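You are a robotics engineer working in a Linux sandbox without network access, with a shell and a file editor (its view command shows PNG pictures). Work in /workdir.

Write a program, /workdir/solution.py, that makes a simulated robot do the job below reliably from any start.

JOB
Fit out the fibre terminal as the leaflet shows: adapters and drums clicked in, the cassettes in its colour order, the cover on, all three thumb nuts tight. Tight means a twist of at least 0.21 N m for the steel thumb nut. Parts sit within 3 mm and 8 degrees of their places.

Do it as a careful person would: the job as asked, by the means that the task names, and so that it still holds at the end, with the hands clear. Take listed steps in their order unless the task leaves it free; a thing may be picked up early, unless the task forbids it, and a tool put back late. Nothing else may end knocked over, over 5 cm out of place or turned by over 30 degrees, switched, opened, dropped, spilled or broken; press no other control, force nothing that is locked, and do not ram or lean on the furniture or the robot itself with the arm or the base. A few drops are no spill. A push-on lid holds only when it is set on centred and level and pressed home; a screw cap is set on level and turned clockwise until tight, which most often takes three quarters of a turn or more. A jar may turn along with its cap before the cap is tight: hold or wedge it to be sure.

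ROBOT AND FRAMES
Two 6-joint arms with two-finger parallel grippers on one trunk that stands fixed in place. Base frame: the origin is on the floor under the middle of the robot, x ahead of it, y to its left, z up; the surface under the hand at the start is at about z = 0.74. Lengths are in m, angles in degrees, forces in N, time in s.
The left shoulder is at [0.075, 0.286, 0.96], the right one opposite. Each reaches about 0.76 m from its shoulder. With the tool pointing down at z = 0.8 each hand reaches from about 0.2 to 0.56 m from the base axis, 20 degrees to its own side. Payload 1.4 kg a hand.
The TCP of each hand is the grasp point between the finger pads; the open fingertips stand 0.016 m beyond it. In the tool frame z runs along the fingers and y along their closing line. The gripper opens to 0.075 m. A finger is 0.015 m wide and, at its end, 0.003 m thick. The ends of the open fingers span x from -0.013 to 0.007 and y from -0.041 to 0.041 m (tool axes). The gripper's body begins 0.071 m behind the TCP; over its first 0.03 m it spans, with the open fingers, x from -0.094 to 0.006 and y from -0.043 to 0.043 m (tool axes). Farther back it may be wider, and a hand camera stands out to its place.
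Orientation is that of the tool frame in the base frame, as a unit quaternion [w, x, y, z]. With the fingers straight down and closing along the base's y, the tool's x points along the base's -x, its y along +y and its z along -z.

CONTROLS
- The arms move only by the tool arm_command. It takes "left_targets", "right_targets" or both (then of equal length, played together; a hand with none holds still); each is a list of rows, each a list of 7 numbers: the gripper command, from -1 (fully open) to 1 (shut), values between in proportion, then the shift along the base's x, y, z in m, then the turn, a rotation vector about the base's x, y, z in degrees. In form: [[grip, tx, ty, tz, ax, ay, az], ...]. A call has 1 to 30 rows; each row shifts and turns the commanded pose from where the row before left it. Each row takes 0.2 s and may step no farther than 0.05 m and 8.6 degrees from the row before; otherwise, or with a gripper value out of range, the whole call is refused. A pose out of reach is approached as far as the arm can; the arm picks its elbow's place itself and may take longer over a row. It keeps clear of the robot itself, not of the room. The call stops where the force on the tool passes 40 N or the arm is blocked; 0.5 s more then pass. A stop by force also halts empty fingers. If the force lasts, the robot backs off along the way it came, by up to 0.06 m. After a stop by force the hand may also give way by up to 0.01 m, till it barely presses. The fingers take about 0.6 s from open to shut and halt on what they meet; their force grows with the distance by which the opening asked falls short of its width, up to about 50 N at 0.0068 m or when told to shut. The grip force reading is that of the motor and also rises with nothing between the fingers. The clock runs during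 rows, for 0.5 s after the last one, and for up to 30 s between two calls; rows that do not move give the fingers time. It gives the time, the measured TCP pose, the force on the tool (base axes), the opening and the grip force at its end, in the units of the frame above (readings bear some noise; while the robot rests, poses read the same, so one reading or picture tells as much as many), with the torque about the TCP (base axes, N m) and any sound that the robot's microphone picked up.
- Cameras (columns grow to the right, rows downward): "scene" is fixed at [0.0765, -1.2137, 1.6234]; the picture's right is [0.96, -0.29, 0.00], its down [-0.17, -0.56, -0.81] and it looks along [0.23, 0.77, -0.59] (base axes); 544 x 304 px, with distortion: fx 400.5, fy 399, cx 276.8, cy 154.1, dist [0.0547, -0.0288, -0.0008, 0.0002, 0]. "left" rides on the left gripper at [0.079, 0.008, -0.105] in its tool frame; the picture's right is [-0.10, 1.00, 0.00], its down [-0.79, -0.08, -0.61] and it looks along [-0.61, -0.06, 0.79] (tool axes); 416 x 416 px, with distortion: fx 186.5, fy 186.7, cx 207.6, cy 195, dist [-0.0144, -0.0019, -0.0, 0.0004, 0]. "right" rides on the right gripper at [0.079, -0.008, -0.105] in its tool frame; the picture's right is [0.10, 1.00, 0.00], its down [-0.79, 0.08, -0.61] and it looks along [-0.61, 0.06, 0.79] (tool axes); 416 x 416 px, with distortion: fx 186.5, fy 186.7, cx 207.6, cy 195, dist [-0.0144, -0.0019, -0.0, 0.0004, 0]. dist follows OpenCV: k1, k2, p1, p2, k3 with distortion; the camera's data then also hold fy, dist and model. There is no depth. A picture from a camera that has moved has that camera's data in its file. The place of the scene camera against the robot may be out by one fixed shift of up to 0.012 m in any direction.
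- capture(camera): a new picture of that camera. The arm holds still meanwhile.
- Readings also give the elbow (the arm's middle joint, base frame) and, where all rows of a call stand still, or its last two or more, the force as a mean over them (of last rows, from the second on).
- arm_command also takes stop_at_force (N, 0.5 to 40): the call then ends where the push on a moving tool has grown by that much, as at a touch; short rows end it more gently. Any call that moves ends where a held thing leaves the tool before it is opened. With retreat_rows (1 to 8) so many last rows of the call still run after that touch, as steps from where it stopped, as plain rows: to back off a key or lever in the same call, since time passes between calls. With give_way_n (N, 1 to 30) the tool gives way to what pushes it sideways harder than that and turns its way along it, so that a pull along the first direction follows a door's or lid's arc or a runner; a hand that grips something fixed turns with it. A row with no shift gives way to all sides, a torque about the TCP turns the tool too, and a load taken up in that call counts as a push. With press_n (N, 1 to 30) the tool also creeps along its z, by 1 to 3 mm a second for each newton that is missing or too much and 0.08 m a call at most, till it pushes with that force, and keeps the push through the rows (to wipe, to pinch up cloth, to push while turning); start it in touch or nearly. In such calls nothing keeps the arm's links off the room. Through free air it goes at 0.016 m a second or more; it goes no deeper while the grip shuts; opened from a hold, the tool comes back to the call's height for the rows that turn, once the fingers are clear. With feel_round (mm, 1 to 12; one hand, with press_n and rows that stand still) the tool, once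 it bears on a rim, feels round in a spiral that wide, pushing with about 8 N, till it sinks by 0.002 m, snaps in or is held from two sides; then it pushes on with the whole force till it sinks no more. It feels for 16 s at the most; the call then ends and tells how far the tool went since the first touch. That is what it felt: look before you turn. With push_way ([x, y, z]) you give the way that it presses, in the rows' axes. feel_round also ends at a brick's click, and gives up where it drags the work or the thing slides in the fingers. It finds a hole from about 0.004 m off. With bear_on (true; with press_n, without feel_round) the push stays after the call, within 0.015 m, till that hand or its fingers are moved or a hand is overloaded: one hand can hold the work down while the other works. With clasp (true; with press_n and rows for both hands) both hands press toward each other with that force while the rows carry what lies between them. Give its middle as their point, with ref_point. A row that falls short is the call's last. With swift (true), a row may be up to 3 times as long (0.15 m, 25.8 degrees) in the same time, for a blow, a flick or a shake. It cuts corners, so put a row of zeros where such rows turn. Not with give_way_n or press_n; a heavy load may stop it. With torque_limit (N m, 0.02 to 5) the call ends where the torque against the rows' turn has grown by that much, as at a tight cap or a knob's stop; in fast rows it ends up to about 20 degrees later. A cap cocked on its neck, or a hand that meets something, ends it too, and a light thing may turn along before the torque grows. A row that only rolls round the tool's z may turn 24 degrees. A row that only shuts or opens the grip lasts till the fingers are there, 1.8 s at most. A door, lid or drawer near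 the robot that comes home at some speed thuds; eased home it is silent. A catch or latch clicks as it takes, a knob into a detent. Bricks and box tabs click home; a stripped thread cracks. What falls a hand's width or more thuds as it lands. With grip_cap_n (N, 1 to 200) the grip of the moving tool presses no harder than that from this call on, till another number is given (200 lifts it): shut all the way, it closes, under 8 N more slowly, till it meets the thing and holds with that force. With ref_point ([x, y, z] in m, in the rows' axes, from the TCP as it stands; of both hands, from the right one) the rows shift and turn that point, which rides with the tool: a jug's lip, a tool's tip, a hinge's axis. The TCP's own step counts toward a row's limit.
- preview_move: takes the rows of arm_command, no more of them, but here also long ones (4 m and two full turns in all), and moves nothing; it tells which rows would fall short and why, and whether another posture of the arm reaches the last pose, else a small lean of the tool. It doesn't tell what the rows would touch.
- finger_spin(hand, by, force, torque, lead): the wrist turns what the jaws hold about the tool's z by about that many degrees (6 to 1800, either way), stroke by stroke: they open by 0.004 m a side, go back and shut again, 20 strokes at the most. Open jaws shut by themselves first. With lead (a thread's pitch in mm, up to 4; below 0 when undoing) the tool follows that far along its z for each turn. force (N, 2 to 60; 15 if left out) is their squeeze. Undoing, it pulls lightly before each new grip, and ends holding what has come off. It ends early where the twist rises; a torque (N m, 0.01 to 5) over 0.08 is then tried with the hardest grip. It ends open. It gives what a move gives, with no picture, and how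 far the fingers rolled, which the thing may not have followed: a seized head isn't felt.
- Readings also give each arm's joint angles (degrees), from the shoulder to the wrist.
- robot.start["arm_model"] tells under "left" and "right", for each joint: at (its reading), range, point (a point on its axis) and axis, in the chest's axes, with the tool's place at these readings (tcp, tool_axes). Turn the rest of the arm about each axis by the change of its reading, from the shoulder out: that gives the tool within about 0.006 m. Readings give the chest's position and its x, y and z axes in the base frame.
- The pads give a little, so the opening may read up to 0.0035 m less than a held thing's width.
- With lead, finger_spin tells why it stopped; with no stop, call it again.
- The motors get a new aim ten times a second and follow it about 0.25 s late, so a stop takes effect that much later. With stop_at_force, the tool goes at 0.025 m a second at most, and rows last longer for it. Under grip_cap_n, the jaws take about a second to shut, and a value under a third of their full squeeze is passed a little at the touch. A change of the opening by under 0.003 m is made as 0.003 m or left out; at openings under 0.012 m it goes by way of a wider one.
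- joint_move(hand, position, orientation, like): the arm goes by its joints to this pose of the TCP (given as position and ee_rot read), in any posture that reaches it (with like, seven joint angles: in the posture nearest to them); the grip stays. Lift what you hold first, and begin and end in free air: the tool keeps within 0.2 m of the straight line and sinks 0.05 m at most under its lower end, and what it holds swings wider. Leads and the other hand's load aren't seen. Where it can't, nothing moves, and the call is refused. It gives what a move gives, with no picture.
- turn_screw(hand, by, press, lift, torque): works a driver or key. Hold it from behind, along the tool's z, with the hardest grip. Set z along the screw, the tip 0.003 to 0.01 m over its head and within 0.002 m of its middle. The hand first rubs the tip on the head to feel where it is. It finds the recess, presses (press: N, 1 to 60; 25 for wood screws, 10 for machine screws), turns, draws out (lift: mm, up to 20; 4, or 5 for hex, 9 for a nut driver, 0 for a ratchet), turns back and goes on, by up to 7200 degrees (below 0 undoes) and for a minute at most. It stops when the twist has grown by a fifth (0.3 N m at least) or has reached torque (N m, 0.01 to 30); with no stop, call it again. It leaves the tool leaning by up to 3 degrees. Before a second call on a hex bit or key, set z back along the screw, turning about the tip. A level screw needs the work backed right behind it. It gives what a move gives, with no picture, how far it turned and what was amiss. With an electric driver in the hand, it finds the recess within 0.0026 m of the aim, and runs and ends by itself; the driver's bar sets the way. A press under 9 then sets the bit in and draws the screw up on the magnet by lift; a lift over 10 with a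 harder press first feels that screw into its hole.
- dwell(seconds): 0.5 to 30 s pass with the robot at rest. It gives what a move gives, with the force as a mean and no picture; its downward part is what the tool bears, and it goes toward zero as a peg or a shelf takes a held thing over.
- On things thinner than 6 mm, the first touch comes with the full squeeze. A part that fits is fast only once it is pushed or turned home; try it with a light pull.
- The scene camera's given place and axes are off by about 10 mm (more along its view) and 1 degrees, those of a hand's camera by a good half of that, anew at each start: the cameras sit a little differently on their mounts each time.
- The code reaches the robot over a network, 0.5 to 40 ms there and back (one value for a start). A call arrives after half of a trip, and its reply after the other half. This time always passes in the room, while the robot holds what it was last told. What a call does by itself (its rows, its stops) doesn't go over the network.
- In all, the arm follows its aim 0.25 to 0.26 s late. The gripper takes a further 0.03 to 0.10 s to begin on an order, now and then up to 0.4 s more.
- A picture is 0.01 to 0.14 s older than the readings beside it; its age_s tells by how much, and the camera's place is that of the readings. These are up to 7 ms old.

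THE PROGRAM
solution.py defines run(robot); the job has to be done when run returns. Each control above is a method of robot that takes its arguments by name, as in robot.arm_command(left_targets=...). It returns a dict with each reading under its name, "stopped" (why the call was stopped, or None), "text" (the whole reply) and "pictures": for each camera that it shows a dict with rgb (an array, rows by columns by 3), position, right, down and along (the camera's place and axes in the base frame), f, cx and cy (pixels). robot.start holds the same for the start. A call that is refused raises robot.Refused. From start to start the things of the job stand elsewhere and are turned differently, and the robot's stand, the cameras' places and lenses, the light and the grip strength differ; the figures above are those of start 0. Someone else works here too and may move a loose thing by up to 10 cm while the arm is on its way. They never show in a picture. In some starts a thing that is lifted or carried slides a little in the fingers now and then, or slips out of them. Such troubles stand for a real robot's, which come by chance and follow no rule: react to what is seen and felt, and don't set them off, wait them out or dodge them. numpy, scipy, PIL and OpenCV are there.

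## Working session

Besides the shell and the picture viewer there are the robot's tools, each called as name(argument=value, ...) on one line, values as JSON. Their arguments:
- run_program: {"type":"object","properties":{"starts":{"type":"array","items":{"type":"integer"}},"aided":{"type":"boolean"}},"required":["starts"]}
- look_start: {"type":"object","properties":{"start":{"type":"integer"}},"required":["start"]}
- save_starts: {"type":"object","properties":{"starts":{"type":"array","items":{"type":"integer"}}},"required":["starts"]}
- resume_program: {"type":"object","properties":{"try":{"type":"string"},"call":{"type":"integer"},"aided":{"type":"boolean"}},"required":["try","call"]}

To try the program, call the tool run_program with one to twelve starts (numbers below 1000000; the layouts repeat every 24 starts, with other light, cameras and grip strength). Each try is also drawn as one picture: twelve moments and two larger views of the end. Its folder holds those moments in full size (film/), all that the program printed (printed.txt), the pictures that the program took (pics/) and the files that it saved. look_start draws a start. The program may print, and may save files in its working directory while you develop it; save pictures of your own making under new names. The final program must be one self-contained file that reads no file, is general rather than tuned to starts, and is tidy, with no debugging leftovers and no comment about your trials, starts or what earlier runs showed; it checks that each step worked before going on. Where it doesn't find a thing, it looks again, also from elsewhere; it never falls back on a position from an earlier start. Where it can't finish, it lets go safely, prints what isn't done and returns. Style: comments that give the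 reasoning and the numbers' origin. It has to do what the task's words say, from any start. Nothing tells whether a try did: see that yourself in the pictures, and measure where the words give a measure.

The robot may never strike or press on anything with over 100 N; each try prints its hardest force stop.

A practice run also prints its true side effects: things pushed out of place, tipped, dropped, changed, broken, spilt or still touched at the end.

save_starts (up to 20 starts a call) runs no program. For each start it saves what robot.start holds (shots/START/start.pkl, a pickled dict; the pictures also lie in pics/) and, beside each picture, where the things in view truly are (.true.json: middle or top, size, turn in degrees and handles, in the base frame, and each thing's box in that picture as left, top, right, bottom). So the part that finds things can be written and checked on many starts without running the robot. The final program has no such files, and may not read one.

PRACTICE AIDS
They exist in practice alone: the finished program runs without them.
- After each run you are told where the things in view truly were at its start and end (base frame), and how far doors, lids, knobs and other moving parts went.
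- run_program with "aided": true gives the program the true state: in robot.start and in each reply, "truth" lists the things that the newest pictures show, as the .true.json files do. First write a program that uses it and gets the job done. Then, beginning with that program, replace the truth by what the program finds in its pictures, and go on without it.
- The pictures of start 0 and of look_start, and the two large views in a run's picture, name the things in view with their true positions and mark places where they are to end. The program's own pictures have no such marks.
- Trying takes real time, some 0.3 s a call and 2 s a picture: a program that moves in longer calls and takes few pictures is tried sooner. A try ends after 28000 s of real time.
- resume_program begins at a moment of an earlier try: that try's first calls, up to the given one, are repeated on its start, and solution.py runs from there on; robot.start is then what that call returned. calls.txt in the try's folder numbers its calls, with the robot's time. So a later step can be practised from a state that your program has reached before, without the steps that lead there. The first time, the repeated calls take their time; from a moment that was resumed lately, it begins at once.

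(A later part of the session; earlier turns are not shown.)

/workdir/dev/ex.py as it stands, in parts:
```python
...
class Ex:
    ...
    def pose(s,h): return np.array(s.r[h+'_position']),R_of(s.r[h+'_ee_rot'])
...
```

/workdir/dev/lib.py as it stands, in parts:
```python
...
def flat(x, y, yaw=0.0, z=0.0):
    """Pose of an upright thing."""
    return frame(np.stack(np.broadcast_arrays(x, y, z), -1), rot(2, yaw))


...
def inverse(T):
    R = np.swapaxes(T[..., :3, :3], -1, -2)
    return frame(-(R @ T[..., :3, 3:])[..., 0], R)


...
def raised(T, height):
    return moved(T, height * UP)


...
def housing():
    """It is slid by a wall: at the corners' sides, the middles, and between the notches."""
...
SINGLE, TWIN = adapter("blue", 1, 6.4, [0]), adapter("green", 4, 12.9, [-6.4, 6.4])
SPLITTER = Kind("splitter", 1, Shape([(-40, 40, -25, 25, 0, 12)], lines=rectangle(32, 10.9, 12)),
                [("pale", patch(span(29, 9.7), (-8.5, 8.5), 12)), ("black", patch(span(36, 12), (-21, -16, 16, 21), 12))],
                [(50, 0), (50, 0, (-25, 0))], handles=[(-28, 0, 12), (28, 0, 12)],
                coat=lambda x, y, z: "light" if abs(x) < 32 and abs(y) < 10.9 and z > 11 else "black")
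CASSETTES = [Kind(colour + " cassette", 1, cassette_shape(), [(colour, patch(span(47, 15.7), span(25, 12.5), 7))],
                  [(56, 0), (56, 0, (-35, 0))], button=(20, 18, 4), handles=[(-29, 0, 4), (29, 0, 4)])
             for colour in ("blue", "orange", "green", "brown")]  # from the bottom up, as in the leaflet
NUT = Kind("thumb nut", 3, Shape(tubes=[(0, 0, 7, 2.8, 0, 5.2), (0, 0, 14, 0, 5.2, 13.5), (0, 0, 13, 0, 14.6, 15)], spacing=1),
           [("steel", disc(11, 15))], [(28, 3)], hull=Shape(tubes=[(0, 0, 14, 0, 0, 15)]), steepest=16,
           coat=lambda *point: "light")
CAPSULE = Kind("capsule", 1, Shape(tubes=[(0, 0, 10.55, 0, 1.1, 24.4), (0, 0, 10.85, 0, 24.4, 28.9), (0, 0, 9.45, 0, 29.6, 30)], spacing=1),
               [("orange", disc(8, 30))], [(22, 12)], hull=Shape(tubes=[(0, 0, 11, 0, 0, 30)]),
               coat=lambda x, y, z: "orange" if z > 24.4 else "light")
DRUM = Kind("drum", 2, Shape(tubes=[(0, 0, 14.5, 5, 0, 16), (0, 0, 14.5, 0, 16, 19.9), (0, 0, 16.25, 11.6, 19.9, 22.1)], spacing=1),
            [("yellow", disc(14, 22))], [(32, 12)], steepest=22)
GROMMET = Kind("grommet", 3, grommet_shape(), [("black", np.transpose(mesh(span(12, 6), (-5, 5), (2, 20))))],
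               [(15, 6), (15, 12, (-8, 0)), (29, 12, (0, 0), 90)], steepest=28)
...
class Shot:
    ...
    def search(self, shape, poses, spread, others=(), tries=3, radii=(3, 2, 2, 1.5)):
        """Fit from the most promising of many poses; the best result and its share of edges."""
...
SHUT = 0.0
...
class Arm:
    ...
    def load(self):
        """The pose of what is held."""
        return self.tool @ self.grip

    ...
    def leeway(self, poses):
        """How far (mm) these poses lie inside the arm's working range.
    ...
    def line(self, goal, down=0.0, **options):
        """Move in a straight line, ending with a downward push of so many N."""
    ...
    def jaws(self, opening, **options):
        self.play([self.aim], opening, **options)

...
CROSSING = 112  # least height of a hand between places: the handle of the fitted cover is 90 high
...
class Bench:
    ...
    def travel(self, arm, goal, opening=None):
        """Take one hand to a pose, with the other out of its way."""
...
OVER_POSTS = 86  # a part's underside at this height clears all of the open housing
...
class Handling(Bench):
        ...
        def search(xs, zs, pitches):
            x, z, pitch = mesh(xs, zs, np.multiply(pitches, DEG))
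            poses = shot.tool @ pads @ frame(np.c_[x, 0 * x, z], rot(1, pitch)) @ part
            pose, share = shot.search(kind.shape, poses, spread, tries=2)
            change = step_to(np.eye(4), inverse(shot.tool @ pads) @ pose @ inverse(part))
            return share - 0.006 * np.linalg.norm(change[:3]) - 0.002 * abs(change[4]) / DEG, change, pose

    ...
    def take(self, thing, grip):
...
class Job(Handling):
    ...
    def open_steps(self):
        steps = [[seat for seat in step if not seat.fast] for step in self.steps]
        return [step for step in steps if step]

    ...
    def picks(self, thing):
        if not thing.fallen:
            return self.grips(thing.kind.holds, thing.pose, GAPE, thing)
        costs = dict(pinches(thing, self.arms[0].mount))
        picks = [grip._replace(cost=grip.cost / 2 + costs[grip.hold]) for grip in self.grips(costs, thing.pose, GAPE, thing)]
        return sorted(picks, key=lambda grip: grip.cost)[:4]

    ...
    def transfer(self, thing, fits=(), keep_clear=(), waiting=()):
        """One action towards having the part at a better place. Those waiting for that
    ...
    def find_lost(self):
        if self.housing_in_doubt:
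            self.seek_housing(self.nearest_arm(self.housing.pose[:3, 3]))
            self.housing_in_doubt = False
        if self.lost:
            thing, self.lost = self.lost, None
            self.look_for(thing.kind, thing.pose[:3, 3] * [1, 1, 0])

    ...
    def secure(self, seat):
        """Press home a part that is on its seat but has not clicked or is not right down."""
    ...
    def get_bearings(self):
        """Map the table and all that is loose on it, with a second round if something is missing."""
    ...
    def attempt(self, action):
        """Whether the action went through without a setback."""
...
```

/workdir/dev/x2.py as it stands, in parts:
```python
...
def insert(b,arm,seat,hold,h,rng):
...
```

```bash
cd /workdir/dev; cat x6.py; echo ------; cat x7.py; echo -----; cat devtools.py; cat sq sm lg
```

```text
from lib import *; import lib,os
N=int(os.getcwd().split('start')[-1].split('/')[0]) if 'start' in os.getcwd() else 0
rng=np.random.default_rng(N)
A,C=(216,220,224,235),(219,231); CAP=300 if N==240 else 900
def nut(job,seat,grip,surround,turn,start,tight):
    arm,hold=grip.arm,grip.hold; pose=raised(hold.pose,2); DEV('TEST',seat.name,tight)
    if not tight: return
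    surround(start); arm.jaws(SHUT,grip_cap_n=200); h=lambda: yaw_of(inverse(job.place_of(seat,start))@arm.tool@inverse(pose)); arm.line(arm.goal,22,stride=12)
    for tw in [0,200,200,400,400,0,600,600,800,800,1000,1000,1300,1300,1600,1600,0]:
        t=job.place_of(seat,start+h())@pose; arm.goal=t; a=arm.aim_for(t,(0,0,-22),-tw); arm.play([a,a])
        DEV('twist',tw,round(h()/DEG,2),'moment',arm.moment[2],'w',arm.wrench[[0,1,2,5]])
    arm.line(arm.goal,stride=12); arm.jaws(hold.width+12)
def drop(job,kind,seats):
    opts=[(p.cost,t,p) for t in job.loose if t.kind is kind for p in job.picks(t) if not p.blockers and p.hold.tilt<=28 and not p.hold.rough]
    seat=rng.choice([s for s in seats if s.kind is kind]); mode=rng.choice(['guide','above','far'],p=[.3,.25,.45]); best=None
    for k in range(30):
        off=rng.normal(0,1.5,2) if mode!='far' and k<1 else rng.uniform(-90,90,2)*[1,.7]-seat.pose[:2,3]*.8
        near=mode!='far' and k<1
        z=seat.pose[2,3]+seat.depth+6 if near and mode=='guide' else max(OVER_POSTS,seat.pose[2,3]+seat.depth+22) if near else CROSSING
        for c,t,p in sorted(opts,key=lambda o:o[0]):
            P=job.housing.pose@flat(*(seat.pose[:2,3]+off),0 if near else rng.uniform(0,6.3),z)@p.hold.poses; l=p.arm.leeway(P)
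            if l.max()>8: best=t,p,P[l.argmax()]@inverse(p.hold.pose); break
        if best: break
    if not best: return
    t,p,P=best; arm=p.arm; job.take(t,p); job.travel(arm,raised(P@inverse(arm.grip),30))
    if near:
        L=inverse(job.housing.pose)@P; job.observe(arm,15); arm.settle(job.housing.pose@L@inverse(arm.grip),tries=2)
    else: arm.line(P@inverse(arm.grip))
    place=arm.load; arm.jaws(min(p.hold.width+25,75)); arm.thing=None; arm.weight=0; job.forget(t)
    DEV('DROP',kind.name,'|',mode if near else 'far','|',*place[:3,3])
    for turn in (0,60,-60): job.look_at(arm,place[:3,3]*[1,1,0]+15*UP,230+100*(kind is COVER),turn)
    if kind is COVER: raise KeyboardInterrupt
def hook(job):
    seats=sum(job.steps,[]); work=job.work; adv=job.advance
    def advance(s):
        if DEV.clock>CAP-60: raise KeyboardInterrupt
        adv(s)
    job.advance=advance; job.finish=lambda: None
    def w():
        if N in A: job.steps=job.steps[2:8]; work(); todo=[NUT,NUT,GROMMET,GROMMET]
        elif N in C: job.steps=[job.steps[1],job.steps[7][:1],job.steps[9],job.steps[10][:1]]; work(); todo=[NUT,NUT]; seats[:]=seats[-2:]
        else: job.get_bearings(); todo=list(rng.permutation([TWIN,TWIN,SINGLE,NUT,NUT,CAPSULE,DRUM,DRUM,GROMMET,GROMMET]))+list(rng.permutation([SPLITTER,*CASSETTES[N%2::2]]))+[COVER]; todo=todo if N%3 else todo[-4:-1]+todo[:-4]+[COVER]
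        for kind in todo:
            if DEV.clock<CAP-50 and job.attempt(job.recover): job.attempt(lambda: drop(job,kind,seats))
    job.work=w
def run(robot):
    DEV.hook=hook; DEV.nut=nut; lib.print=lambda *a: None
    try: lib.run(robot)
    except KeyboardInterrupt: DEV.save()
------
from lib import *; import lib,os
N=int(os.getcwd().split('start')[-1].split('/')[0]) if 'start' in os.getcwd() else 0
CAP=260 if N==264 else 3000
def hook(job):
    adv=job.advance
    def advance(s):
        if DEV.clock>CAP: raise KeyboardInterrupt
        adv(s)
    job.advance=advance
def run(robot):
    DEV.hook=hook; lib.print=lambda *a: None
    try: lib.run(robot)
    except KeyboardInterrupt: DEV.save()
    print(round(DEV.clock),[s.name for s in sum(DEV.J.open_steps(),[])])
-----
import os, pickle, time, traceback, numpy as np, builtins
np.set_printoptions(precision=1,suppress=True,linewidth=190)
class Dev:
    def __init__(s):
        live='/runs/' in os.getcwd() or os.path.exists('.link')
        s.f=open('log.txt','w') if live else None; s.g=open('calls.log','w') if live else None
        s.meta=[]; s.t0=time.time(); s.truth=None; s.clock=0; s.n=0; s.hook=lambda job: None; s.nut=lambda *a: None; s.saved=0
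    def __call__(s,*a):
        builtins.print(f'[{s.clock:.0f}s c{s.n} p{len(s.meta)-1}]',*[round(float(x),2) if isinstance(x,(float,np.floating)) else x for x in a],file=s.f,flush=True)
    def shot(s,shot):
        shot.index=len(s.meta); s.meta.append(dict(balance=shot.arm.balance,truth=s.truth,scene=s.scene(),arm=shot.arm.name,q=shot.q,opening=shot.opening,focal=shot.focal,centre=shot.centre,lens=shot.lens,mount=shot.arm.mount,offsets=shot.arm.offsets,fits=[],time=s.clock,clutter=None,table=shot.arm.table_colour))
        if s.g and len(s.meta)%25==0: pickle.dump(s.meta,open('meta.pkl','wb'))
    def scene(s):
        j=getattr(s,'J',None); return j and dict(H=j.housing.pose,things=[(t.kind.name,t.pose,t.seat and t.seat.name,t.held) for t in j.things],fixtures=[(t.kind.name,t.pose) for t in j.fixtures],table=j.table)
    def fit(s,shot,name,pose,share,tag=''):
        if hasattr(shot,'index') and s.meta: s.meta[shot.index]['fits'].append((name,np.linalg.inv(shot.pose)@pose,share,tag)); s.meta[shot.index].update(mount=shot.arm.mount,offsets=shot.arm.offsets,table=shot.arm.table_colour)
    def six(s,v): return np.r_[v[:3],np.degrees(v[3:])]
    def xyw(s,T): return np.array([T[0,3],T[1,3],np.degrees(np.arctan2(T[1,0],T[0,0])),T[2,3],np.degrees(np.arccos(min(1,T[2,2])))]).round().astype(int)
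    def stock(s,kind,score,pose,sure): s('stock',kind.name,score,sure,s.xyw(pose))
    def rest(s,kind,rated): pass
    def crash(s): s('CRASH',traceback.format_exc())
    def job(s,job): s.J=job; s.hook(job)
    def height(s,job,shot,seat):
        import lib; S=job.place_of(seat,0); P,sh=shot.search(lib.NUT.shape,lib.raised(S,lib.span(5,1)[:,None]+4),lib.SEATED); s.fit(shot,lib.NUT.name,P,sh,'nut'); s('height',s.six(lib.step_to(S,P))[2],sh)
    def truly(s,job,arm):
        "estimated and true place of the held part's middle in the housing's axes, turned to the hand's heading"
        import lib
        if not s.truth: return
        L=s.truth if isinstance(s.truth,list) else s.truth.get('things',[]); k=arm.thing.kind
        H=next((t for t in L if 'housing' in t['name']),None); key={'blue adapter':'single','green adapter':'twin'}.get(k.name,k.name.split()[0] if 'cass' in k.name else k.name.split()[-1])
        mid=lib.apply(arm.load,[0,0,k.height/2]); C=[t for t in L if key in t['name'] and ('cass' in t['name'])==('cass' in k.name)]
        if not H or not C: return
        t=min(C,key=lambda t:np.linalg.norm(np.multiply(t['centre'],1e3)-lib.TABLE-mid)); c=np.multiply(t['centre'],1e3)-lib.TABLE
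        if np.linalg.norm(c-mid)>40: return
        w=lib.yaw_of(job.housing.pose); w=w+lib.wrapped(np.radians(H['yaw'])-w,np.pi); Ht=lib.flat(H['centre'][0]*1e3,H['centre'][1]*1e3,w)
        e=lib.apply(lib.inverse(job.housing.pose),mid)-lib.apply(lib.inverse(Ht),c); h=lib.yaw_of(lib.inverse(job.housing.pose)@arm.tool)
        s('truly',k.name,e@lib.rot(2,h),'tilt',t['tilt'],'est',np.degrees(np.arccos(min(1,(lib.inverse(job.housing.pose)@arm.load)[2,2]))))
    def watch(s,robot):
        class W:
            start=robot.start; Refused=robot.Refused
            def __getattr__(w,k):
                def f(**kw):
                    r=getattr(robot,k)(**kw); s.clock=r.get('time',s.clock); s.truth=r.get('truth',s.truth); s.last=r; s.n+=1
                    h=next((n for n in('left','right') if n+'_targets' in kw or n in(kw.get('hand'),kw.get('camera'))),'left'); rows=np.array(kw.get(h+'_targets',[[0]*7]))
                    extra=[l[:200] for l in r['text'].splitlines() if not l.startswith(('left','right','chest','time','stops so','truth'))] if k!='capture' else ''
                    if s.g and k!='capture': builtins.print(s.n,f'{s.clock:.1f}',k[:3],h[0],len(rows),f'g{rows[-1,0]:.2f}',rows[:,1:4].sum(0)*1e3,rows[:,4:].sum(0),{a:b for a,b in kw.items() if np.isscalar(b) and a not in('hand','camera')} or '','>',np.array(r[h+'_position'])*1e3-[0,0,740],r[h+'_contact_force'],r[h+'_moment'],round(r[h+'_grip_width']*1e3,1),r[h+'_grasp_force'],extra or '',file=s.g,flush=True)
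                    for l in extra:
                        if l.startswith('heard') and 'snap' not in l: s('HEARD',l)
                    return r
                return f
        s.truth=robot.start.get('truth'); return W()
    def save(s):
        if s.g: pickle.dump(s.meta,open('meta.pkl','wb'))
        s('cpu',time.process_time(),'wall',time.time()-s.t0)
DEV=Dev()
#!/bin/bash
# sq RUN [n]: troubles, each sort at most n times, with counts
for d in "$@"; do echo "== $d"; grep -E "TROUBLE|HEARD|CRASH|Error|cannot" /workdir/runs/$d/log.txt | sed -E 's/ +/ /g' | awk -v n=${N:-2} '{k=$0; sub(/^\[[^]]*\] /,"",k); gsub(/[-0-9.]+/,"",k); c[k]++; if(c[k]<=n) print substr($0,1,120)} END{for(k in c) if(c[k]>n) print "   x" c[k], substr(k,1,70)}'; tail -1 /workdir/runs/$d/log.txt; done
#!/bin/bash
# sm RUNDIR... : the plan and the troubles
for d in "$@"; do echo "== $d"; grep -E "PLAN|TROUBLE|HEARD|CRASH|Error|INSPECT|TEST|cannot" /workdir/runs/$d/log.txt | sed -E 's/ +/ /g; s/\[ /[/g; s/ \]/]/g' | cut -c1-${W:-130}; done
#!/bin/bash
# lg RUN t0 t1 [grep pattern]
sed -E 's/ +/ /g; s/\[ /[/g; s/ \]/]/g; s/-0\.([] ])/0\1/g; s/\.([] ])/\1/g' /workdir/runs/$1/log.txt | awk -F'[][ s]' -v a=$2 -v b=$3 '$2>=a && $2<=b' | grep -v " stock " | grep -E "${4:-.}" | cut -c1-${W:-150}
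```

```bash
cd /workdir/dev; cat > x8.py <<'E'
# recovery experiment: let a part go on purpose, then let the job's own code fetch it
from lib import *; import lib,os
N=int(os.getcwd().split('start')[-1].split('/')[0]) if 'start' in os.getcwd() else 0
rng=np.random.default_rng(N)
CAP=520 if N<288 else 900
def drop(job,kind,seats):
    opts=[(p.cost,t,p) for t in job.loose if t.kind is kind for p in job.picks(t) if not p.blockers and p.hold.tilt<=28 and not p.hold.rough]
    seat=rng.choice([s for s in seats if s.kind is kind and not s.thing]); mode=rng.choice(['carry','above','far'],p=[.4,.25,.35]); best=None
    if not opts: return
    for k in range(30 if mode!='carry' else 0):
        near=mode!='far' and k<1
        off=rng.normal(0,1.5,2) if near else rng.uniform(-90,90,2)*[1,.7]-seat.pose[:2,3]*.8
        z=max(OVER_POSTS,seat.pose[2,3]+seat.depth+22) if near else CROSSING
        for c,t,p in sorted(opts,key=lambda o:o[0]):
            P=job.housing.pose@flat(*(seat.pose[:2,3]+off),0 if near else rng.uniform(0,6.3),z)@p.hold.poses; l=p.arm.leeway(P)
            if l.max()>8: best=t,p,P[l.argmax()]@inverse(p.hold.pose); break
        if best: break
    if not best:
        c,t,p=min(opts,key=lambda o:o[0]); mode='carry'; near=False; arm=p.arm; job.take(t,p); arm.line(raised(arm.goal,rng.uniform(10,75)))
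    else:
        t,p,P=best; arm=p.arm; job.take(t,p); job.travel(arm,raised(P@inverse(arm.grip),30)); arm.line(P@inverse(arm.grip))
    DEV('DROP',kind.name,'|',mode if near or mode=='carry' else 'far','|',*arm.load[:3,3])
    w=p.hold.width; arm.jaws(min(w+25,75)); arm.line(raised(arm.goal,20)); arm.jaws(SHUT)
    return seat
def mend(job,kind):
    job.find_lost()
    for t in job.things:
        if t.fallen: return job.transfer(t)
    for s in job.open_steps()[0]:
        if s.thing: return job.secure(s)
    if sum(t.kind is kind for t in job.things)<job.want: job.search(kind)
def hook(job):
    seats=sum(job.steps,[]); steps=job.steps
    def w():
        job.get_bearings(); todo=list(rng.permutation([TWIN,TWIN,SINGLE,NUT,NUT,CAPSULE,DRUM,DRUM,GROMMET,GROMMET,SPLITTER,CASSETTES[0]]))
        for kind in todo:
            if DEV.clock>CAP-110: break
            job.want=sum(t.kind is kind for t in job.things); got=[]
            job.attempt(job.recover); job.attempt(lambda: got.append(drop(job,kind,seats)))
            if not got or not got[0]: continue
            job.steps=[st for st in steps if got[0] in st]+[steps[-1]]; job.unrest=0; t0=DEV.clock
            for i in range(12):
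                if job.attempt(job.recover):
                    ok=not job.lost and sum(t.kind is kind for t in job.things)>=job.want and not any(t.fallen or (t.seat and not t.seat.fast) for t in job.things)
                    if ok or DEV.clock>CAP+100 or DEV.clock>t0+330: break
                    job.attempt(lambda: mend(job,kind))
            DEV('RESULT',kind.name,ok,i,round(DEV.clock-t0))
            if not ok:
                job.lost=None; job.tumbled.clear()
                for t in job.things:
                    if t.fallen: return
    job.work=w
def run(robot):
    DEV.hook=hook; lib.print=lambda *a: None
    lib.run(robot)
E
cat > ../solution.py <<'E'
import sys; sys.path.insert(0,'/workdir/dev'); from x8 import run
E
cd /workdir; cat src/e_arm*
```

```text
# -------------------------------------------------------------------- arms

STIFFNESS = np.array([80, 80, 80, 10, 10, 10]) * 1e3  # N mm a radian, from pressing on the table
LEAST_BEND = 22 * DEG  # with a straighter elbow the arm follows its rows late and badly
MOST_BEND = 143 * DEG  # beyond it the wrist meets the arm's own base
WIDEST = 75.0
SHUT = 0.0
# The robot stops short of its own beam, a box with this far corner. Spheres (x, y, z in
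# tool axes, radius) give the poses that preview_move refuses for that, to within 10 mm.
BEAM = np.array([145, 412, 103])
SPHERES = np.array([(91, 0, -121, 33), (-45, 0, -150, 68), (-11, 25, -31, 57), (-11, -25, -31, 57),
                    (-79, 50, -53, 34), (-79, -50, -53, 34)])


class Arm:
    """One arm. Its true joint angles are the readings plus offsets that calibration finds."""

    def __init__(self, robot, name):
        self.robot, self.name, self.shoulder = robot, name, SHOULDERS[name]
        self.side = np.sign(self.shoulder[1])
        self.offsets = np.zeros(6)
        self.read(robot.start)
        picture = robot.start["pictures"][name]
        axes = Rotation.from_matrix(np.transpose([picture[k] for k in ("right", "down", "along")]))
        self.lean = np.zeros(3)
        self.bracket = inverse(self.tool) @ frame(np.multiply(picture["position"], 1e3) - TABLE, axes.as_matrix())
        self.eye = self.bracket[:3, 3]  # where the robot takes the camera to be
        self.aim, self.goal, self.asked = self.q, self.tool, WIDEST
        self.trim = np.zeros(3)  # shift of the aim that makes up for friction and sag
        self.weight = 0.0  # of what is held, in N
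        self.thing = self.hold = self.grip = None  # what is held, how, and its pose in the tool's axes
        self.seen = None  # that pose as pictures show it, with their errors
        self.heard = ""
        self.balance = np.ones(3)  # gains of the camera's colours
        self.table_colour = np.log(TABLE_COLOUR)  # as this camera last saw it
        self.in_step = True  # whether the robot's commanded pose is known to be self.aim

    def read(self, reply):
        """Take in the readings. The position has the finest steps, so it is trusted most."""
        w, x, y, z = reply[self.name + "_ee_rot"]
        angles = np.delete(reply[self.name + "_joint angles"], 2) - [0, 0, 0, 0, 90, 0]
        angles = angles * DEG * [-self.side, 1, 1, 1, -self.side, -self.side]
        position = np.multiply(reply[self.name + "_position"], 1e3) - TABLE
        pose, J = forward(self.shoulder, angles)
        turn = rot_vector(Rotation.from_quat([x, y, z, w]).as_matrix() @ pose[:3, :3].T)
        scale = np.r_[[1 / 0.1] * 3, [1 / 0.0006] * 3]  # rounding of the readings: mm, radians
        A, b = J * scale[:, None], np.r_[position - pose[:3, 3], turn] * scale
        self.q = angles + np.linalg.solve(A.T @ A + np.eye(6) / 0.0006 ** 2, A.T @ b)
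        self.opening = reply[self.name + "_grip_width"] * 1e3
        self.force = np.array(reply[self.name + "_contact_force"], float)
        self.moment = np.array(reply[self.name + "_moment"], float)  #dbg

    def true_pose(self, q):
        return forward(self.shoulder, q + self.offsets)[0]

    @property
    def mount(self):
        """The camera's pose in the tool's axes; a lean about the fingertips keeps them where they are seen."""
        return nudged(TIP, np.r_[0, 0, 0, self.lean]) @ inverse(TIP) @ self.bracket

    @property
    def tool(self):
        return self.true_pose(self.q)

    @property
    def load(self):
        """The pose of what is held."""
        return self.tool @ self.grip

    @property
    def wrench(self):
        """Force (N) and torque (N mm) of the tool, from how far the joints trail their aim."""
        J = forward(self.shoulder, self.q + self.offsets)[1]
        return np.linalg.solve(J.T, STIFFNESS * (self.aim - self.q))

    def leeway(self, poses):
        """How far (mm) these poses lie inside the arm's working range.

        The range ends where the elbow is nearly straight or sharply bent, at the beam, in
        front of the other arm, and 3 degrees before each stop; there a degree counts as 3 mm.
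        """
        q, short = backward(self.shoulder, poses)
        read = q - self.offsets
        stops = np.minimum(read - RANGES[:, 0], RANGES[:, 1] - read).min(-1) - 3 * DEG
        stops = np.minimum(stops, MOST_BEND - read[..., 2])
        slack = (UPPER_ARM + FOREARM) * (1 - np.cos((LEAST_BEND + self.offsets[2]) / 2))
        centres = apply(poses, SPHERES[:, :3])
        centres[..., 1] = abs(centres[..., 1])
        beam = (np.linalg.norm(np.maximum(centres - BEAM, 0), axis=-1) - SPHERES[:, 3]).min(-1) - 10
        return np.min([3 * stops / DEG, -short - slack, beam, poses[..., 1, 3] * self.side + 240], 0)

    def aim_for(self, pose, push=(0, 0, 0), twist=0.0):
        """The reading to ask for so that the tool comes to the pose and pushes with
        that force and that twist (N mm) about the vertical."""
        q = backward(self.shoulder, moved(pose, self.trim), LEAST_BEND + self.offsets[2] - 3 * DEG)[0]
        wrench = np.r_[np.add(push, self.weight * UP), 0, 0, twist]
        aim = q - self.offsets + forward(self.shoulder, q)[1].T @ wrench / STIFFNESS
        return np.clip(aim, RANGES[:, 0] + DEG, RANGES[:, 1] - DEG)

    def take_in(self, reply):
        self.read(reply)
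        self.heard += " ".join(line for line in reply["text"].splitlines() if line.startswith("heard"))
        if reply["stopped"]:
            self.fall_out(reply["stopped"])

    def fall_out(self, why):
        self.aim, self.goal, self.trim, self.in_step = self.q, self.tool, np.zeros(3), False
        raise Stopped(f"the {self.name} arm: {why}")

    def check_arrival(self, within):
        """Rows that the robot cuts short are not reported, so the pose is checked."""
        if np.linalg.norm((self.goal - self.tool)[:3, 3]) > within:
            self.fall_out("it did not get to its place")

    def play(self, aims, opening=None, stride=45, **options):
        """Go through the aims by the joints, in rows of at most stride mm, 8 degrees, and 11 at a joint."""
        self.asked = self.asked if opening is None else min(opening, WIDEST)
        rows, last = [], forward(self.shoulder, self.aim)[0]
        for aim in aims:
            for count in itertools.count(int(abs(aim - self.aim).max() / (11 * DEG)) + 1):
                poses = [last] + [forward(self.shoulder, q)[0] for q in np.linspace(self.aim, aim, count + 1)[1:]]
                steps = np.array([np.r_[b[:3, 3] - a[:3, 3], rot_vector(b[:3, :3] @ a[:3, :3].T) / DEG]
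                                  for a, b in zip(poses, poses[1:])])
                if (np.linalg.norm(steps.reshape(-1, 2, 3), axis=2) <= [stride, 8.2]).all():
                    break
            rows += [[1 - 2 * self.asked / WIDEST, *(s[:3] / 1e3), *s[3:]] for s in steps]
            self.aim, last = aim, poses[-1]
        for i in range(0, len(rows), 30):
            targets = {self.name + "_targets": np.array(rows[i:i + 30]).tolist()}
            self.take_in(self.robot.arm_command(**targets, **options))

    def line(self, goal, down=0.0, **options):
        """Move in a straight line, ending with a downward push of so many N."""
        step = step_to(self.goal, goal)
        count = int(max(np.linalg.norm(step[:3]) / 25, np.linalg.norm(step[3:]) / (7 * DEG))) + 1
        shares = np.arange(1, count + 1) / count
        aims = [self.aim_for(between(self.goal, goal, s), -down * UP * (s == 1)) for s in shares]
        self.goal = goal
        self.play(aims, **options)

    def touch(self, goal, down=3.0):
        """Come down onto something at 25 mm a second; four times that may strike with 40 N.

        The push is added only then, as in free air it would bend the wrist aside.
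        """
        self.line(goal, stride=5)
        if down:
            self.line(goal, down, stride=5)

    def cross(self, goal, height, fence, opening=None):
        """Go straight up, across by the joints, and straight down to the goal. On the way
        across, the hand and its load stay above the height and short of x = fence."""
        bulk = hand_points(WIDEST, self.mount)
        if self.thing:
            bulk = np.vstack([bulk, apply(self.grip, self.thing.kind.corners)])

        def column(pose):
            rise = max(height - apply(pose, bulk)[:, 2].min(), 0)
            return [raised(pose, z) for z in np.linspace(0, rise, int(np.ceil(rise / 35)) + 1)]

        up, down = column(self.goal), column(goal)[::-1]
        if not self.in_step:
            self.play([self.aim_for(pose) for pose in up])
            self.fall_in()
            up = up[-1:]
        a, b = (backward(self.shoulder, pose, LEAST_BEND)[0] for pose in (up[-1], down[0]))
        count = int(max(apart(up[-1], down[0]) / 80, abs(b - a).max() / (25 * DEG))) + 1
        across = [column(forward(self.shoulder, q)[0])[-1] for q in np.linspace(a, b, count + 1)[1:-1]]
        across = [moved(pose, [min(fence - apply(pose, bulk)[:, 0].max(), 0), 0, 0]) for pose in across]
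        self.goal, self.trim = goal, np.zeros(3)
        self.play([self.aim_for(pose) for pose in up[1:] + across + down + [goal]], opening)
        self.check_arrival(30)

    def fall_in(self):
        """A stop leaves the commanded pose unknown; a joint move to the present aim sets it anew."""
        pose = forward(self.shoulder, self.aim)[0]
        x, y, z, w = Rotation.from_matrix(pose[:3, :3]).as_quat()
        position = ((pose[:3, 3] + TABLE) / 1e3).tolist()
        with contextlib.suppress(self.robot.Refused):  # then it is tried again on the next way
            self.take_in(self.robot.joint_move(hand=self.name, position=position, orientation=[w, x, y, z]))
            self.in_step = True

    def settle(self, goal, within=(1.0, 1.0, 2.0), tries=4, **options):
        """Move to a pose in free air and correct the aim till the readings agree with it."""
        for _ in range(tries):
            self.line(goal, **options)
            miss = goal[:3, 3] - self.tool[:3, 3]
            if (abs(miss) < within).all():
                break
            self.trim = self.trim + 0.7 * np.clip(miss, -8, 8)
        self.check_arrival(14)

    def jaws(self, opening, **options):
        self.play([self.aim], opening, **options)

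    def look(self, clutter):
        """A picture may be 0.14 s older than the readings, so it is only taken with the arm at rest."""
        for _ in range(6):
            before = self.tool
            self.read(self.robot.dwell(seconds=0.5))
            if np.linalg.norm((self.tool - before)[:3, 3]) < 1:
                break
            DEV('still moving', (self.tool - before)[:3, 3])  #dbg
        shot = Shot(self.robot.capture(camera=self.name)["pictures"][self.name], self, clutter)
        DEV.shot(shot)  #dbg
        return shot

    def find_fingers(self, shots):
        """Set the camera's place on its mount by the outlines of the open fingers.

        It may be 20 mm off, mostly along the view. The fingers are darker than
        nearly anything behind them, so only clear edges count.
        """
        def outline(opening):
            corners = [(FINGER_OUTLINE + [0, opening / 2, 0]) * [1, side, 1] for side in (-1, 1)]
            return Shape(lines=[pair for c in corners for pair in zip(c, c[1:])], spacing=1)

        views = [(shot, outline(shot.opening)) for shot in shots]
        shifts = np.transpose(mesh(span(9, 1), span(9, 1), span(22, 2))) @ self.mount[:3, :3].T
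        scores = 0
        for shot, shape in views[:4]:
            shot.refresh()
            shot.fingers[:] = False
            scores = scores + shot.scan(shape, shot.tool @ frame(shifts), most=60)
        shift = shifts[scores.argmax()]
        for radius in (3, 2, 1.5, 1.5):
            found = []
            for shot, shape in views:
                off, weight, J = shot.measure(shot.tool @ frame(shift), *shape.edges(self.mount[:3, 3]), radius)
                found.append(np.c_[J[:, :3], off, weight ** 2 / (1 + (off / (0.3 * radius)) ** 2)])
            J, off, weight = np.split(np.vstack(found), [3, 4], axis=1)
            shift = shift + np.linalg.solve(J.T @ (J * weight) + 0.01 * np.eye(3), J.T @ (weight * off)).ravel()
        self.bracket = moved(self.bracket, -shift)
        for shot in shots:
            shot.refresh()
```

run_program(starts=[277,278,279], aided=true)

```text
start 277: the program ran to its end; ended at 651 s after 328 calls; force stops 0; side effects: none; picture: runs/023_start277/film.png
truly, at the start (base frame, m): terminal housing middle [0.623, 0.038, 0.777], turned -104.0 degrees; splitter cartridge middle [0.56, 0.291, 0.746], turned 48.0 degrees; blue splice cassette middle [0.618, 0.472, 0.744], turned -96.0 degrees; orange splice cassette middle [0.704, 0.266, 0.744], turned -105.0 degrees; green splice cassette middle [0.488, 0.521, 0.744], turned -156.0 degrees; brown splice cassette middle [0.767, 0.453, 0.744], turned 36.0 degrees; desiccant capsule middle [0.602, -0.166, 0.755], turned -42.0 degrees; cable grommet middle [0.395, 0.068, 0.751], turned 165.0 degrees; cable grommet middle [0.455, -0.107, 0.751], turned -33.0 degrees; cable grommet middle [0.453, -0.447, 0.751], turned 62.0 degrees; clear cover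 middle [0.725, -0.347, 0.768], turned 169.0 degrees; single adapter middle [0.445, 0.183, 0.753], turned -90.0 degrees; twin adapter middle [0.445, 0.279, 0.753], turned -90.0 degrees; twin adapter middle [0.445, 0.228, 0.753], turned -90.0 degrees; twin adapter middle [0.445, 0.142, 0.753], turned -90.0 degrees; twin adapter middle [0.445, 0.091, 0.753], turned -90.0 degrees
truly, at the end (base frame, m): terminal housing middle [0.623, 0.038, 0.777], turned -104.0 degrees; splitter cartridge middle [0.56, 0.291, 0.746], turned 48.0 degrees; blue splice cassette middle [0.618, 0.472, 0.744], turned -96.0 degrees; orange splice cassette middle [0.704, 0.266, 0.744], turned -105.0 degrees; green splice cassette middle [0.488, 0.521, 0.744], turned -156.0 degrees; brown splice cassette middle [0.767, 0.453, 0.744], turned 36.0 degrees; desiccant capsule middle [0.602, -0.166, 0.755], turned -42.0 degrees; cable grommet middle [0.395, 0.068, 0.751], turned 165.0 degrees; cable grommet middle [0.455, -0.107, 0.751], turned -33.0 degrees; cable grommet middle [0.453, -0.447, 0.751], turned 62.0 degrees; clear cover middle [0.725, -0.347, 0.768], turned 169.0 degrees; single adapter middle [0.445, 0.183, 0.753], turned -90.0 degrees; twin adapter middle [0.445, 0.279, 0.753], turned -90.0 degrees; twin adapter middle [0.423, 0.397, 0.745], turned 134.0 degrees; twin adapter middle [0.423, 0.144, 0.749], turned -58.0 degrees; twin adapter middle [0.445, 0.091, 0.753], turned -90.0 degrees

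start 278: the program ran to its end; ended at 514 s after 313 calls; force stops 0; side effects: none; picture: runs/023_start278/film.png
truly, at the start (base frame, m): terminal housing middle [0.524, 0.015, 0.777], turned -84.0 degrees; splitter cartridge middle [0.483, 0.343, 0.746], turned 84.0 degrees; blue splice cassette middle [0.622, 0.451, 0.744], turned 16.0 degrees; orange splice cassette middle [0.61, 0.217, 0.744], turned 0.0 degrees; green splice cassette middle [0.467, 0.233, 0.744], turned 172.0 degrees; brown splice cassette middle [0.775, 0.329, 0.744], turned 89.0 degrees; desiccant capsule middle [0.346, -0.234, 0.755], turned -97.0 degrees; cable grommet middle [0.301, -0.165, 0.751], turned -7.0 degrees; cable grommet middle [0.647, -0.156, 0.751], turned -166.0 degrees; cable grommet middle [0.363, -0.329, 0.751], turned 78.0 degrees; clear cover middle [0.539, -0.408, 0.768], turned 78.0 degrees; single adapter middle [0.342, 0.134, 0.753], turned -90.0 degrees; twin adapter middle [0.338, 0.232, 0.753], turned -88.0 degrees; twin adapter middle [0.345, 0.178, 0.753], turned -90.0 degrees; twin adapter middle [0.345, 0.092, 0.753], turned -90.0 degrees; twin adapter middle [0.358, -0.045, 0.745], turned -117.0 degrees
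truly, at the end (base frame, m): terminal housing middle [0.518, 0.018, 0.777], turned -94.0 degrees; splitter cartridge middle [0.483, 0.343, 0.746], turned 84.0 degrees; blue splice cassette middle [0.622, 0.451, 0.744], turned 16.0 degrees; orange splice cassette middle [0.61, 0.217, 0.744], turned 0.0 degrees; green splice cassette middle [0.467, 0.233, 0.744], turned 172.0 degrees; brown splice cassette middle [0.775, 0.329, 0.744], turned 89.0 degrees; desiccant capsule middle [0.346, -0.234, 0.755], turned -97.0 degrees; cable grommet middle [0.301, -0.165, 0.751], turned -7.0 degrees; cable grommet middle [0.647, -0.156, 0.751], turned -166.0 degrees; cable grommet middle [0.363, -0.329, 0.751], turned 78.0 degrees; clear cover middle [0.539, -0.408, 0.768], turned 78.0 degrees; single adapter middle [0.342, 0.134, 0.753], turned -90.0 degrees; twin adapter middle [0.345, 0.178, 0.753], turned -90.0 degrees; twin adapter middle [0.577, 0.046, 0.761], turned 89.0 degrees; twin adapter middle [0.358, -0.045, 0.745], turned -117.0 degrees; slack drum middle [0.383, 0.332, 0.751], turned -89.0 degrees

start 279: the program ran to its end; ended at 526 s after 340 calls; force stops 0; side effects: none; picture: runs/023_start279/film.png
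truly, at the start (base frame, m): terminal housing middle [0.553, -0.064, 0.777], turned -98.0 degrees; splitter cartridge middle [0.316, 0.261, 0.746], turned -175.0 degrees; blue splice cassette middle [0.582, 0.319, 0.744], turned -109.0 degrees; orange splice cassette middle [0.444, 0.239, 0.744], turned 75.0 degrees; green splice cassette middle [0.566, 0.161, 0.744], turned -96.0 degrees; brown splice cassette middle [0.745, 0.198, 0.744], turned 154.0 degrees; desiccant capsule middle [0.308, -0.406, 0.755], turned -137.0 degrees; cable grommet middle [0.383, -0.137, 0.751], turned 20.0 degrees; cable grommet middle [0.358, -0.42, 0.751], turned 26.0 degrees; cable grommet middle [0.387, -0.507, 0.751], turned -15.0 degrees; clear cover middle [0.553, -0.413, 0.768], turned 82.0 degrees; single adapter middle [0.337, 0.086, 0.753], turned -90.0 degrees; twin adapter middle [0.407, 0.126, 0.745], turned -87.0 degrees; twin adapter middle [0.344, 0.142, 0.753], turned -93.0 degrees; twin adapter middle [0.361, -0.077, 0.745], turned -63.0 degrees; twin adapter middle [0.346, 0.008, 0.753], turned -99.0 degrees
truly, at the end (base frame, m):
```

```bash
cd /workdir/dev; for r in 277 278 279; do echo == $r; W=140 ./lg 023_start$r 0 2000 "DROP|RESULT|TROUBLE|CRASH|Error|PLAN| lie |lifted|test lift|HEARD|INSPECT|took"; done
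```

```text
== 277
[183s c103 p29] took green adapter error -0.52 37.2 [0 0 -1 0 -0.2 0]
[184s c104 p29] lifted green adapter 34.48
[186s c107 p30] DROP green adapter | carry | 452.03 138.04 83.1
[189s c110 p30] TROUBLE the green adapter has left the fingers
[201s c119 p33] lie green adapter [429 142 -58 3 6] [1.01, 1.01, 1.0]
[201s c119 p33] RESULT green adapter True 2 12
[249s c133 p35] took green adapter error -0.81 36.9 [0.5 0 -1.5 0 -0.1 0]
[250s c134 p35] lifted green adapter 34.4
[252s c137 p36] DROP green adapter | carry | 452.15 226.35 88.88
[253s c138 p36] HEARD heard: thud
[255s c140 p36] TROUBLE the green adapter has left the fingers
[268s c149 p39] lie green adapter [450 225 -90 14 177] [0.98, 1.03, 1.08]
[268s c149 p39] PLAN stage green adapter left 24 [450 225 -90 5 0] -> [430 400 135 0 0] 18.96
[316s c163 p41] took green adapter error -0.58 36.9 [18.7 0 -0.9 0 -59 0]
[317s c164 p41] lifted green adapter 33.75
[349s c184 p46] lie green adapter [427 395 -46 1 3] [1.06, 1.1, 1.07]
[349s c184 p46] RESULT green adapter True 3 94
[388s c198 p48] took thumb nut error 1.15 26.3 [2.9 0 1.6 0 -0.6 0]
[389s c199 p48] lifted thumb nut 32.0
[394s c203 p49] DROP thumb nut | far | 590.54 100.03 113.31
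[396s c206 p49] TROUBLE the thumb nut has left the fingers
[412s c215 p52] lie thumb nut [612 45 -88 17 92] [0.77, 0.71, 0.71]
[412s c215 p52] PLAN stage thumb nut left 46 [605 47 -88 16 0] -> [405 -50 -150 0 0] 11.49
[443s c228 p54] took thumb nut error 0 26.0 [12.2 0 5.1 0 -74 0]
[444s c229 p54] lifted thumb nut 20.07
[476s c250 p59] lie thumb nut [409 -44 -178 19 179] [0.78, 0.61, 0.79]
[476s c250 p59] PLAN stage thumb nut left -24 [409 -44 -178 4 0] -> [530 -150 -45 0 0] 17.88
[499s c254 p60] TROUBLE the thumb nut is not where it was
[521s c264 p63] lie thumb nut [459 -76 -178 16 179] [0.68, 0.63, 0.68]
[521s c264 p63] PLAN stage thumb nut left 24 [459 -75 -178 1 0] -> [405 -50 -150 0 0] 18.14
[561s c279 p65] took thumb nut error 2.0 26.8 [18.1 0 -3.1 0 -59 0]
[562s c280 p65] lifted thumb nut 28.31
[596s c301 p70] lie thumb nut [411 -39 -54 19 179] [0.74, 0.73, 0.64]
[596s c301 p70] PLAN stage thumb nut right -12 [411 -38 -54 3 0] -> [405 -200 75 0 0] 18.34
[634s c316 p72] took thumb nut error 1.62 26.0 [-14 0 -1 0 61 0]
[635s c317 p72] lifted thumb nut 29.17
[646s c327 p74] RESULT thumb nut False 5 250
== 278
[186s c103 p29] took green adapter error 2.9 37.0 [-0.5 0 -1.2 0 -0.1 0]
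[187s c104 p29] lifted green adapter 33.38
[195s c108 p30] DROP green adapter | far | 495.71 -70.49 108.73
[198s c111 p30] TROUBLE the green adapter has left the fingers
[214s c120 p33] lie green adapter [575 28 101 21 91] [0.67, 0.65, 0.81]
[214s c120 p33] PLAN place [528 1 -85 0 0] -> [512 -19 -85 0 0] 30.59 all 6474
[214s c120 p33] PLAN slide right 16 2 2
[261s c135 p36] PLAN place [509 -17 -85 0 0] -> [509 3 -85 0 0] 28.9 all 6477
[261s c135 p36] PLAN slide left 16 2 2
[288s c153 p39] PLAN place [508 4 -85 0 0] -> [524 -16 -75 0 0] 41.05 all 6474
[288s c153 p39] PLAN slide left 16 2 2
[310s c170 p42] PLAN place [528 -12 -74 0 0] -> [512 -32 -94 0 0] 82.42 all 6454
[310s c170 p42] PLAN slide right 0 3 3
[340s c190 p45] PLAN place [513 -38 -95 0 0] -> [513 -18 -95 0 0] 27.81 all 6470
[340s c190 p45] PLAN slide left 16 2 2
[364s c207 p48] PLAN place [513 -16 -95 0 0] -> [529 -16 -105 0 0] 33.62 all 6440
[364s c207 p48] PLAN slide left 16 2 2
[387s c225 p51] PLAN place [526 -21 -106 0 0] -> [526 -41 -106 0 0] 25.14 all 6464
[387s c225 p51] PLAN slide left 16 2 2
[407s c240 p54] PLAN place [523 -42 -106 0 0] -> [539 -42 -116 0 0] 51.2 all 6491
[407s c240 p54] PLAN slide right 16 2 2
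[433s c258 p57] PLAN place [541 -45 -117 0 0] -> [541 -25 -117 0 0] 36.26 all 6496
[433s c258 p57] PLAN slide left 16 2 2
[458s c277 p60] PLAN place [542 -23 -117 0 0] -> [542 -23 -107 0 0] 41.24 all 6460
[458s c277 p60] PLAN slide right 16 2 2
[484s c296 p63] PLAN place [538 -20 -106 0 0] -> [522 0 -96 0 0] 38.81 all 6457
[484s c296 p63] PLAN slide left 16 2 2
[509s c312 p66] RESULT green adapter False 11 311
== 279
[171s c99 p29] took green adapter error 2.32 37.0 [0.3 0 1 0 0.2 0]
[172s c100 p29] lifted green adapter 26.98
[175s c104 p30] DROP green adapter | carry | 345.27 -81.53 74.38
[178s c107 p30] TROUBLE the green adapter has left the fingers
[195s c117 p33] lie green adapter [347 -81 -76 1 4] [1.1, 1.0, 1.07]
[195s c117 p33] RESULT green adapter True 2 17
[236s c131 p35] took capsule error -1.06 21.1 [1 0 -0.5 0 -0.3 0]
[237s c132 p35] lifted capsule 34.95
[244s c136 p36] DROP capsule | above | 531.85 -73.56 89.7
[247s c139 p36] TROUBLE the capsule has left the fingers
[259s c148 p39] lie capsule [416 -181 75 14 90] [0.4, 0.62, 0.13]
[259s c148 p39] PLAN place [545 -74 -99 0 0] -> [561 -74 -89 0 0] 35.03 all 6771
[259s c148 p39] PLAN slide right 0 2 2
[300s c167 p42] PLAN place [559 -68 -88 0 0] -> [559 -48 -88 0 0] 29.2 all 6789
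[300s c167 p42] PLAN slide right 0 2 2
[318s c184 p45] PLAN place [557 -39 -86 0 0] -> [573 -39 -96 0 0] 51.96 all 6891
[318s c184 p45] PLAN slide right 16 2 2
[338s c201 p48] PLAN place [575 -40 -97 0 0] -> [591 -60 -97 0 0] 40.2 all 6890
[338s c201 p48] PLAN slide left 16 2 2
[363s c218 p51] PLAN place [588 -59 -97 0 0] -> [572 -79 -97 0 0] 26.61 all 6801
[363s c218 p51] PLAN slide right 16 2 2
[386s c234 p54] PLAN place [571 -79 -97 0 0] -> [571 -99 -107 0 0] 42.21 all 6742
[386s c234 p54] PLAN slide right 16 2 2
[405s c251 p57] PLAN place [572 -102 -107 0 0] -> [556 -102 -97 0 0] 31.53 all 6698
[405s c251 p57] PLAN slide right 0 2 2
[426s c268 p60] PLAN place [556 -98 -97 0 0] -> [556 -118 -97 0 0] 21.0 all 6700
[426s c268 p60] PLAN slide left 16 2 2
[452s c286 p63] PLAN place [550 -125 -98 0 0] -> [550 -105 -108 0 0] 33.8 all 6701
[452s c286 p63] PLAN slide right 16 2 2
[477s c303 p66] PLAN place [551 -103 -108 0 0] -> [551 -123 -108 0 0] 24.72 all 6692
[477s c303 p66] PLAN slide right 16 2 2
[497s c319 p69] PLAN place [550 -123 -108 0 0] -> [534 -103 -98 0 0] 37.5 all 6691
[497s c319 p69] PLAN slide right 0 2 2
[521s c339 p72] RESULT capsule False 11 274
```

```bash
cd /workdir/dev; export OMP_NUM_THREADS=1; cat rv.py | head -50; cat sc.py; python rv.py 023_start279 37 39 k=1 n=3
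```

```text
"""run viewer: python rv.py 010_start8 18 19 ... [k=3] [crop=420] [raw=1]"""
from lib import *; from u import *; from ba2 import overlay
import sys,glob
KINDS={k.name:k for k in [HOUSING,STRIP,Kind('closed',1,assembly(*sum(leaflet_steps()[:-1],[])))]+KINDS}
class FA:
    def __init__(s,m): s.name=m['arm']; s.shoulder=SHOULDERS[s.name]; s.q=m['q']; s.opening=m['opening']; s.mount=m['mount']; s.offsets=m['offsets']; s.balance=m.get('balance',np.ones(3))
    def true_pose(s,q): return forward(s.shoulder,q+s.offsets)[0]
_c={}
def meta(run):
    if run not in _c: _c[run]=(pickle.load(open(f'/workdir/runs/{run}/meta.pkl','rb')),sorted((f for f in glob.glob(f'/workdir/runs/{run}/pics/*t.png') if not os.path.basename(f).startswith('000_')),key=lambda f:int(os.path.basename(f).split('_')[0])))
    return _c[run]
@functools.cache
def balance(run,name):
    import json; d='/workdir/runs/'+run; j=json.load(open(f'{d}/pics/000_{name}.json')); m=next(m for m in meta(run)[0] if m['arm']==name); s=Shot(dict(j,rgb=cv2.imread(f'{d}/pics/000_{name}.png')[...,::-1]),FA(m))
    s.pose=frame(np.multiply(j['position'],1e3)-TABLE,np.transpose([j[k] for k in('right','down','along')])); s.tool=s.pose@inverse(s.arm.mount); return s.white_balance()
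def shot(run,i):
    M,F=meta(run); m=M[i]; pass
    s=Shot(dict(rgb=cv2.imread(F[i])[...,::-1],f=m['focal'][0],fy=m['focal'][1],cx=m['centre'][0],cy=m['centre'][1],dist=m['lens']),FA(m))
    if 'balance' not in m: s.arm.balance=balance(run,m['arm'])
    s.arm.table_colour=m.get("table",np.log(TABLE_COLOUR)); s.fits=[(n,s.pose@T,sh,tag) for n,T,sh,tag in m['fits']]; s.run,s.i=run,i; return s
def view(s,k=3,crop=420,raw=0,only=None):
    fits=[f for f in s.fits if f[0] in KINDS and (only is None or only in f[0])]; fits.sort(key=lambda f:f[0] in('housing','closed'))
    im=overlay(s,[(KINDS[n].shape,T) for n,T,*_ in fits],k,crop if crop<416*k else None,rad=0 if raw else .7)
    cv2.putText(im,f'{s.i} '+' '.join(f'{f[3]}:{f[2]:.2f}' for f in fits[:3]),(3,14),0,.45,(255,255,0),1,cv2.LINE_AA); return im
if __name__=='__main__':
    o=dict(a.split('=') for a in sys.argv if '=' in a); o={k:int(v) for k,v in o.items()}; n=o.pop('n',4); ims=[]
    for a in sys.argv[1:]:
        if '_' in a: run=a
        elif '=' not in a: ims.append(view(shot(run,int(a)),**o))
    save('a',grid(ims,n))
"job with the scene that was logged with a picture"
from rv import *; import mock,io
KK={**KINDS,'leaflet':LEAFLET,'trunk':TRUNK}
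def load(run,i,cls=None):
    M=meta(run)[0]; sc=M[i]['scene']; j=(cls or mock.Mock)(mock.Rb); j.acts=[]; j.worst=(0,'',0); j.housing.pose=sc['H']; j.table=sc['table']
    j.fixtures=[Thing(KK[n],T) for n,T in sc['fixtures']]
    j.strip=next((t for t in j.fixtures if t.kind is STRIP),None); j.leaflet=next((t for t in j.fixtures if t.kind is LEAFLET),None); seats={s.name:s for s in sum(j.steps,[])}
    for n,T,seat,held in sc['things']:
        t=Thing(KK[n],T); t.held=held; j.things.append(t)
        if seat: j.assign(seats[seat],t); seats[seat].fast=True
    for a in j.arms:
        m=next((m for m in M[i::-1] if m['arm']==a.name),None); a.offsets=m['offsets']; a.lean=np.zeros(3); a.bracket=m['mount']; a.balance=m.get('balance',np.ones(3)); a.table_colour=m['table']; a.q=m['q']
    return j
def jshot(j,run,i):
    s=shot(run,i); s.clutter=[(t.kind.hull if t.kind is COVER else t.kind.shape,t.pose) for t in j.obstacles()]; return s
```

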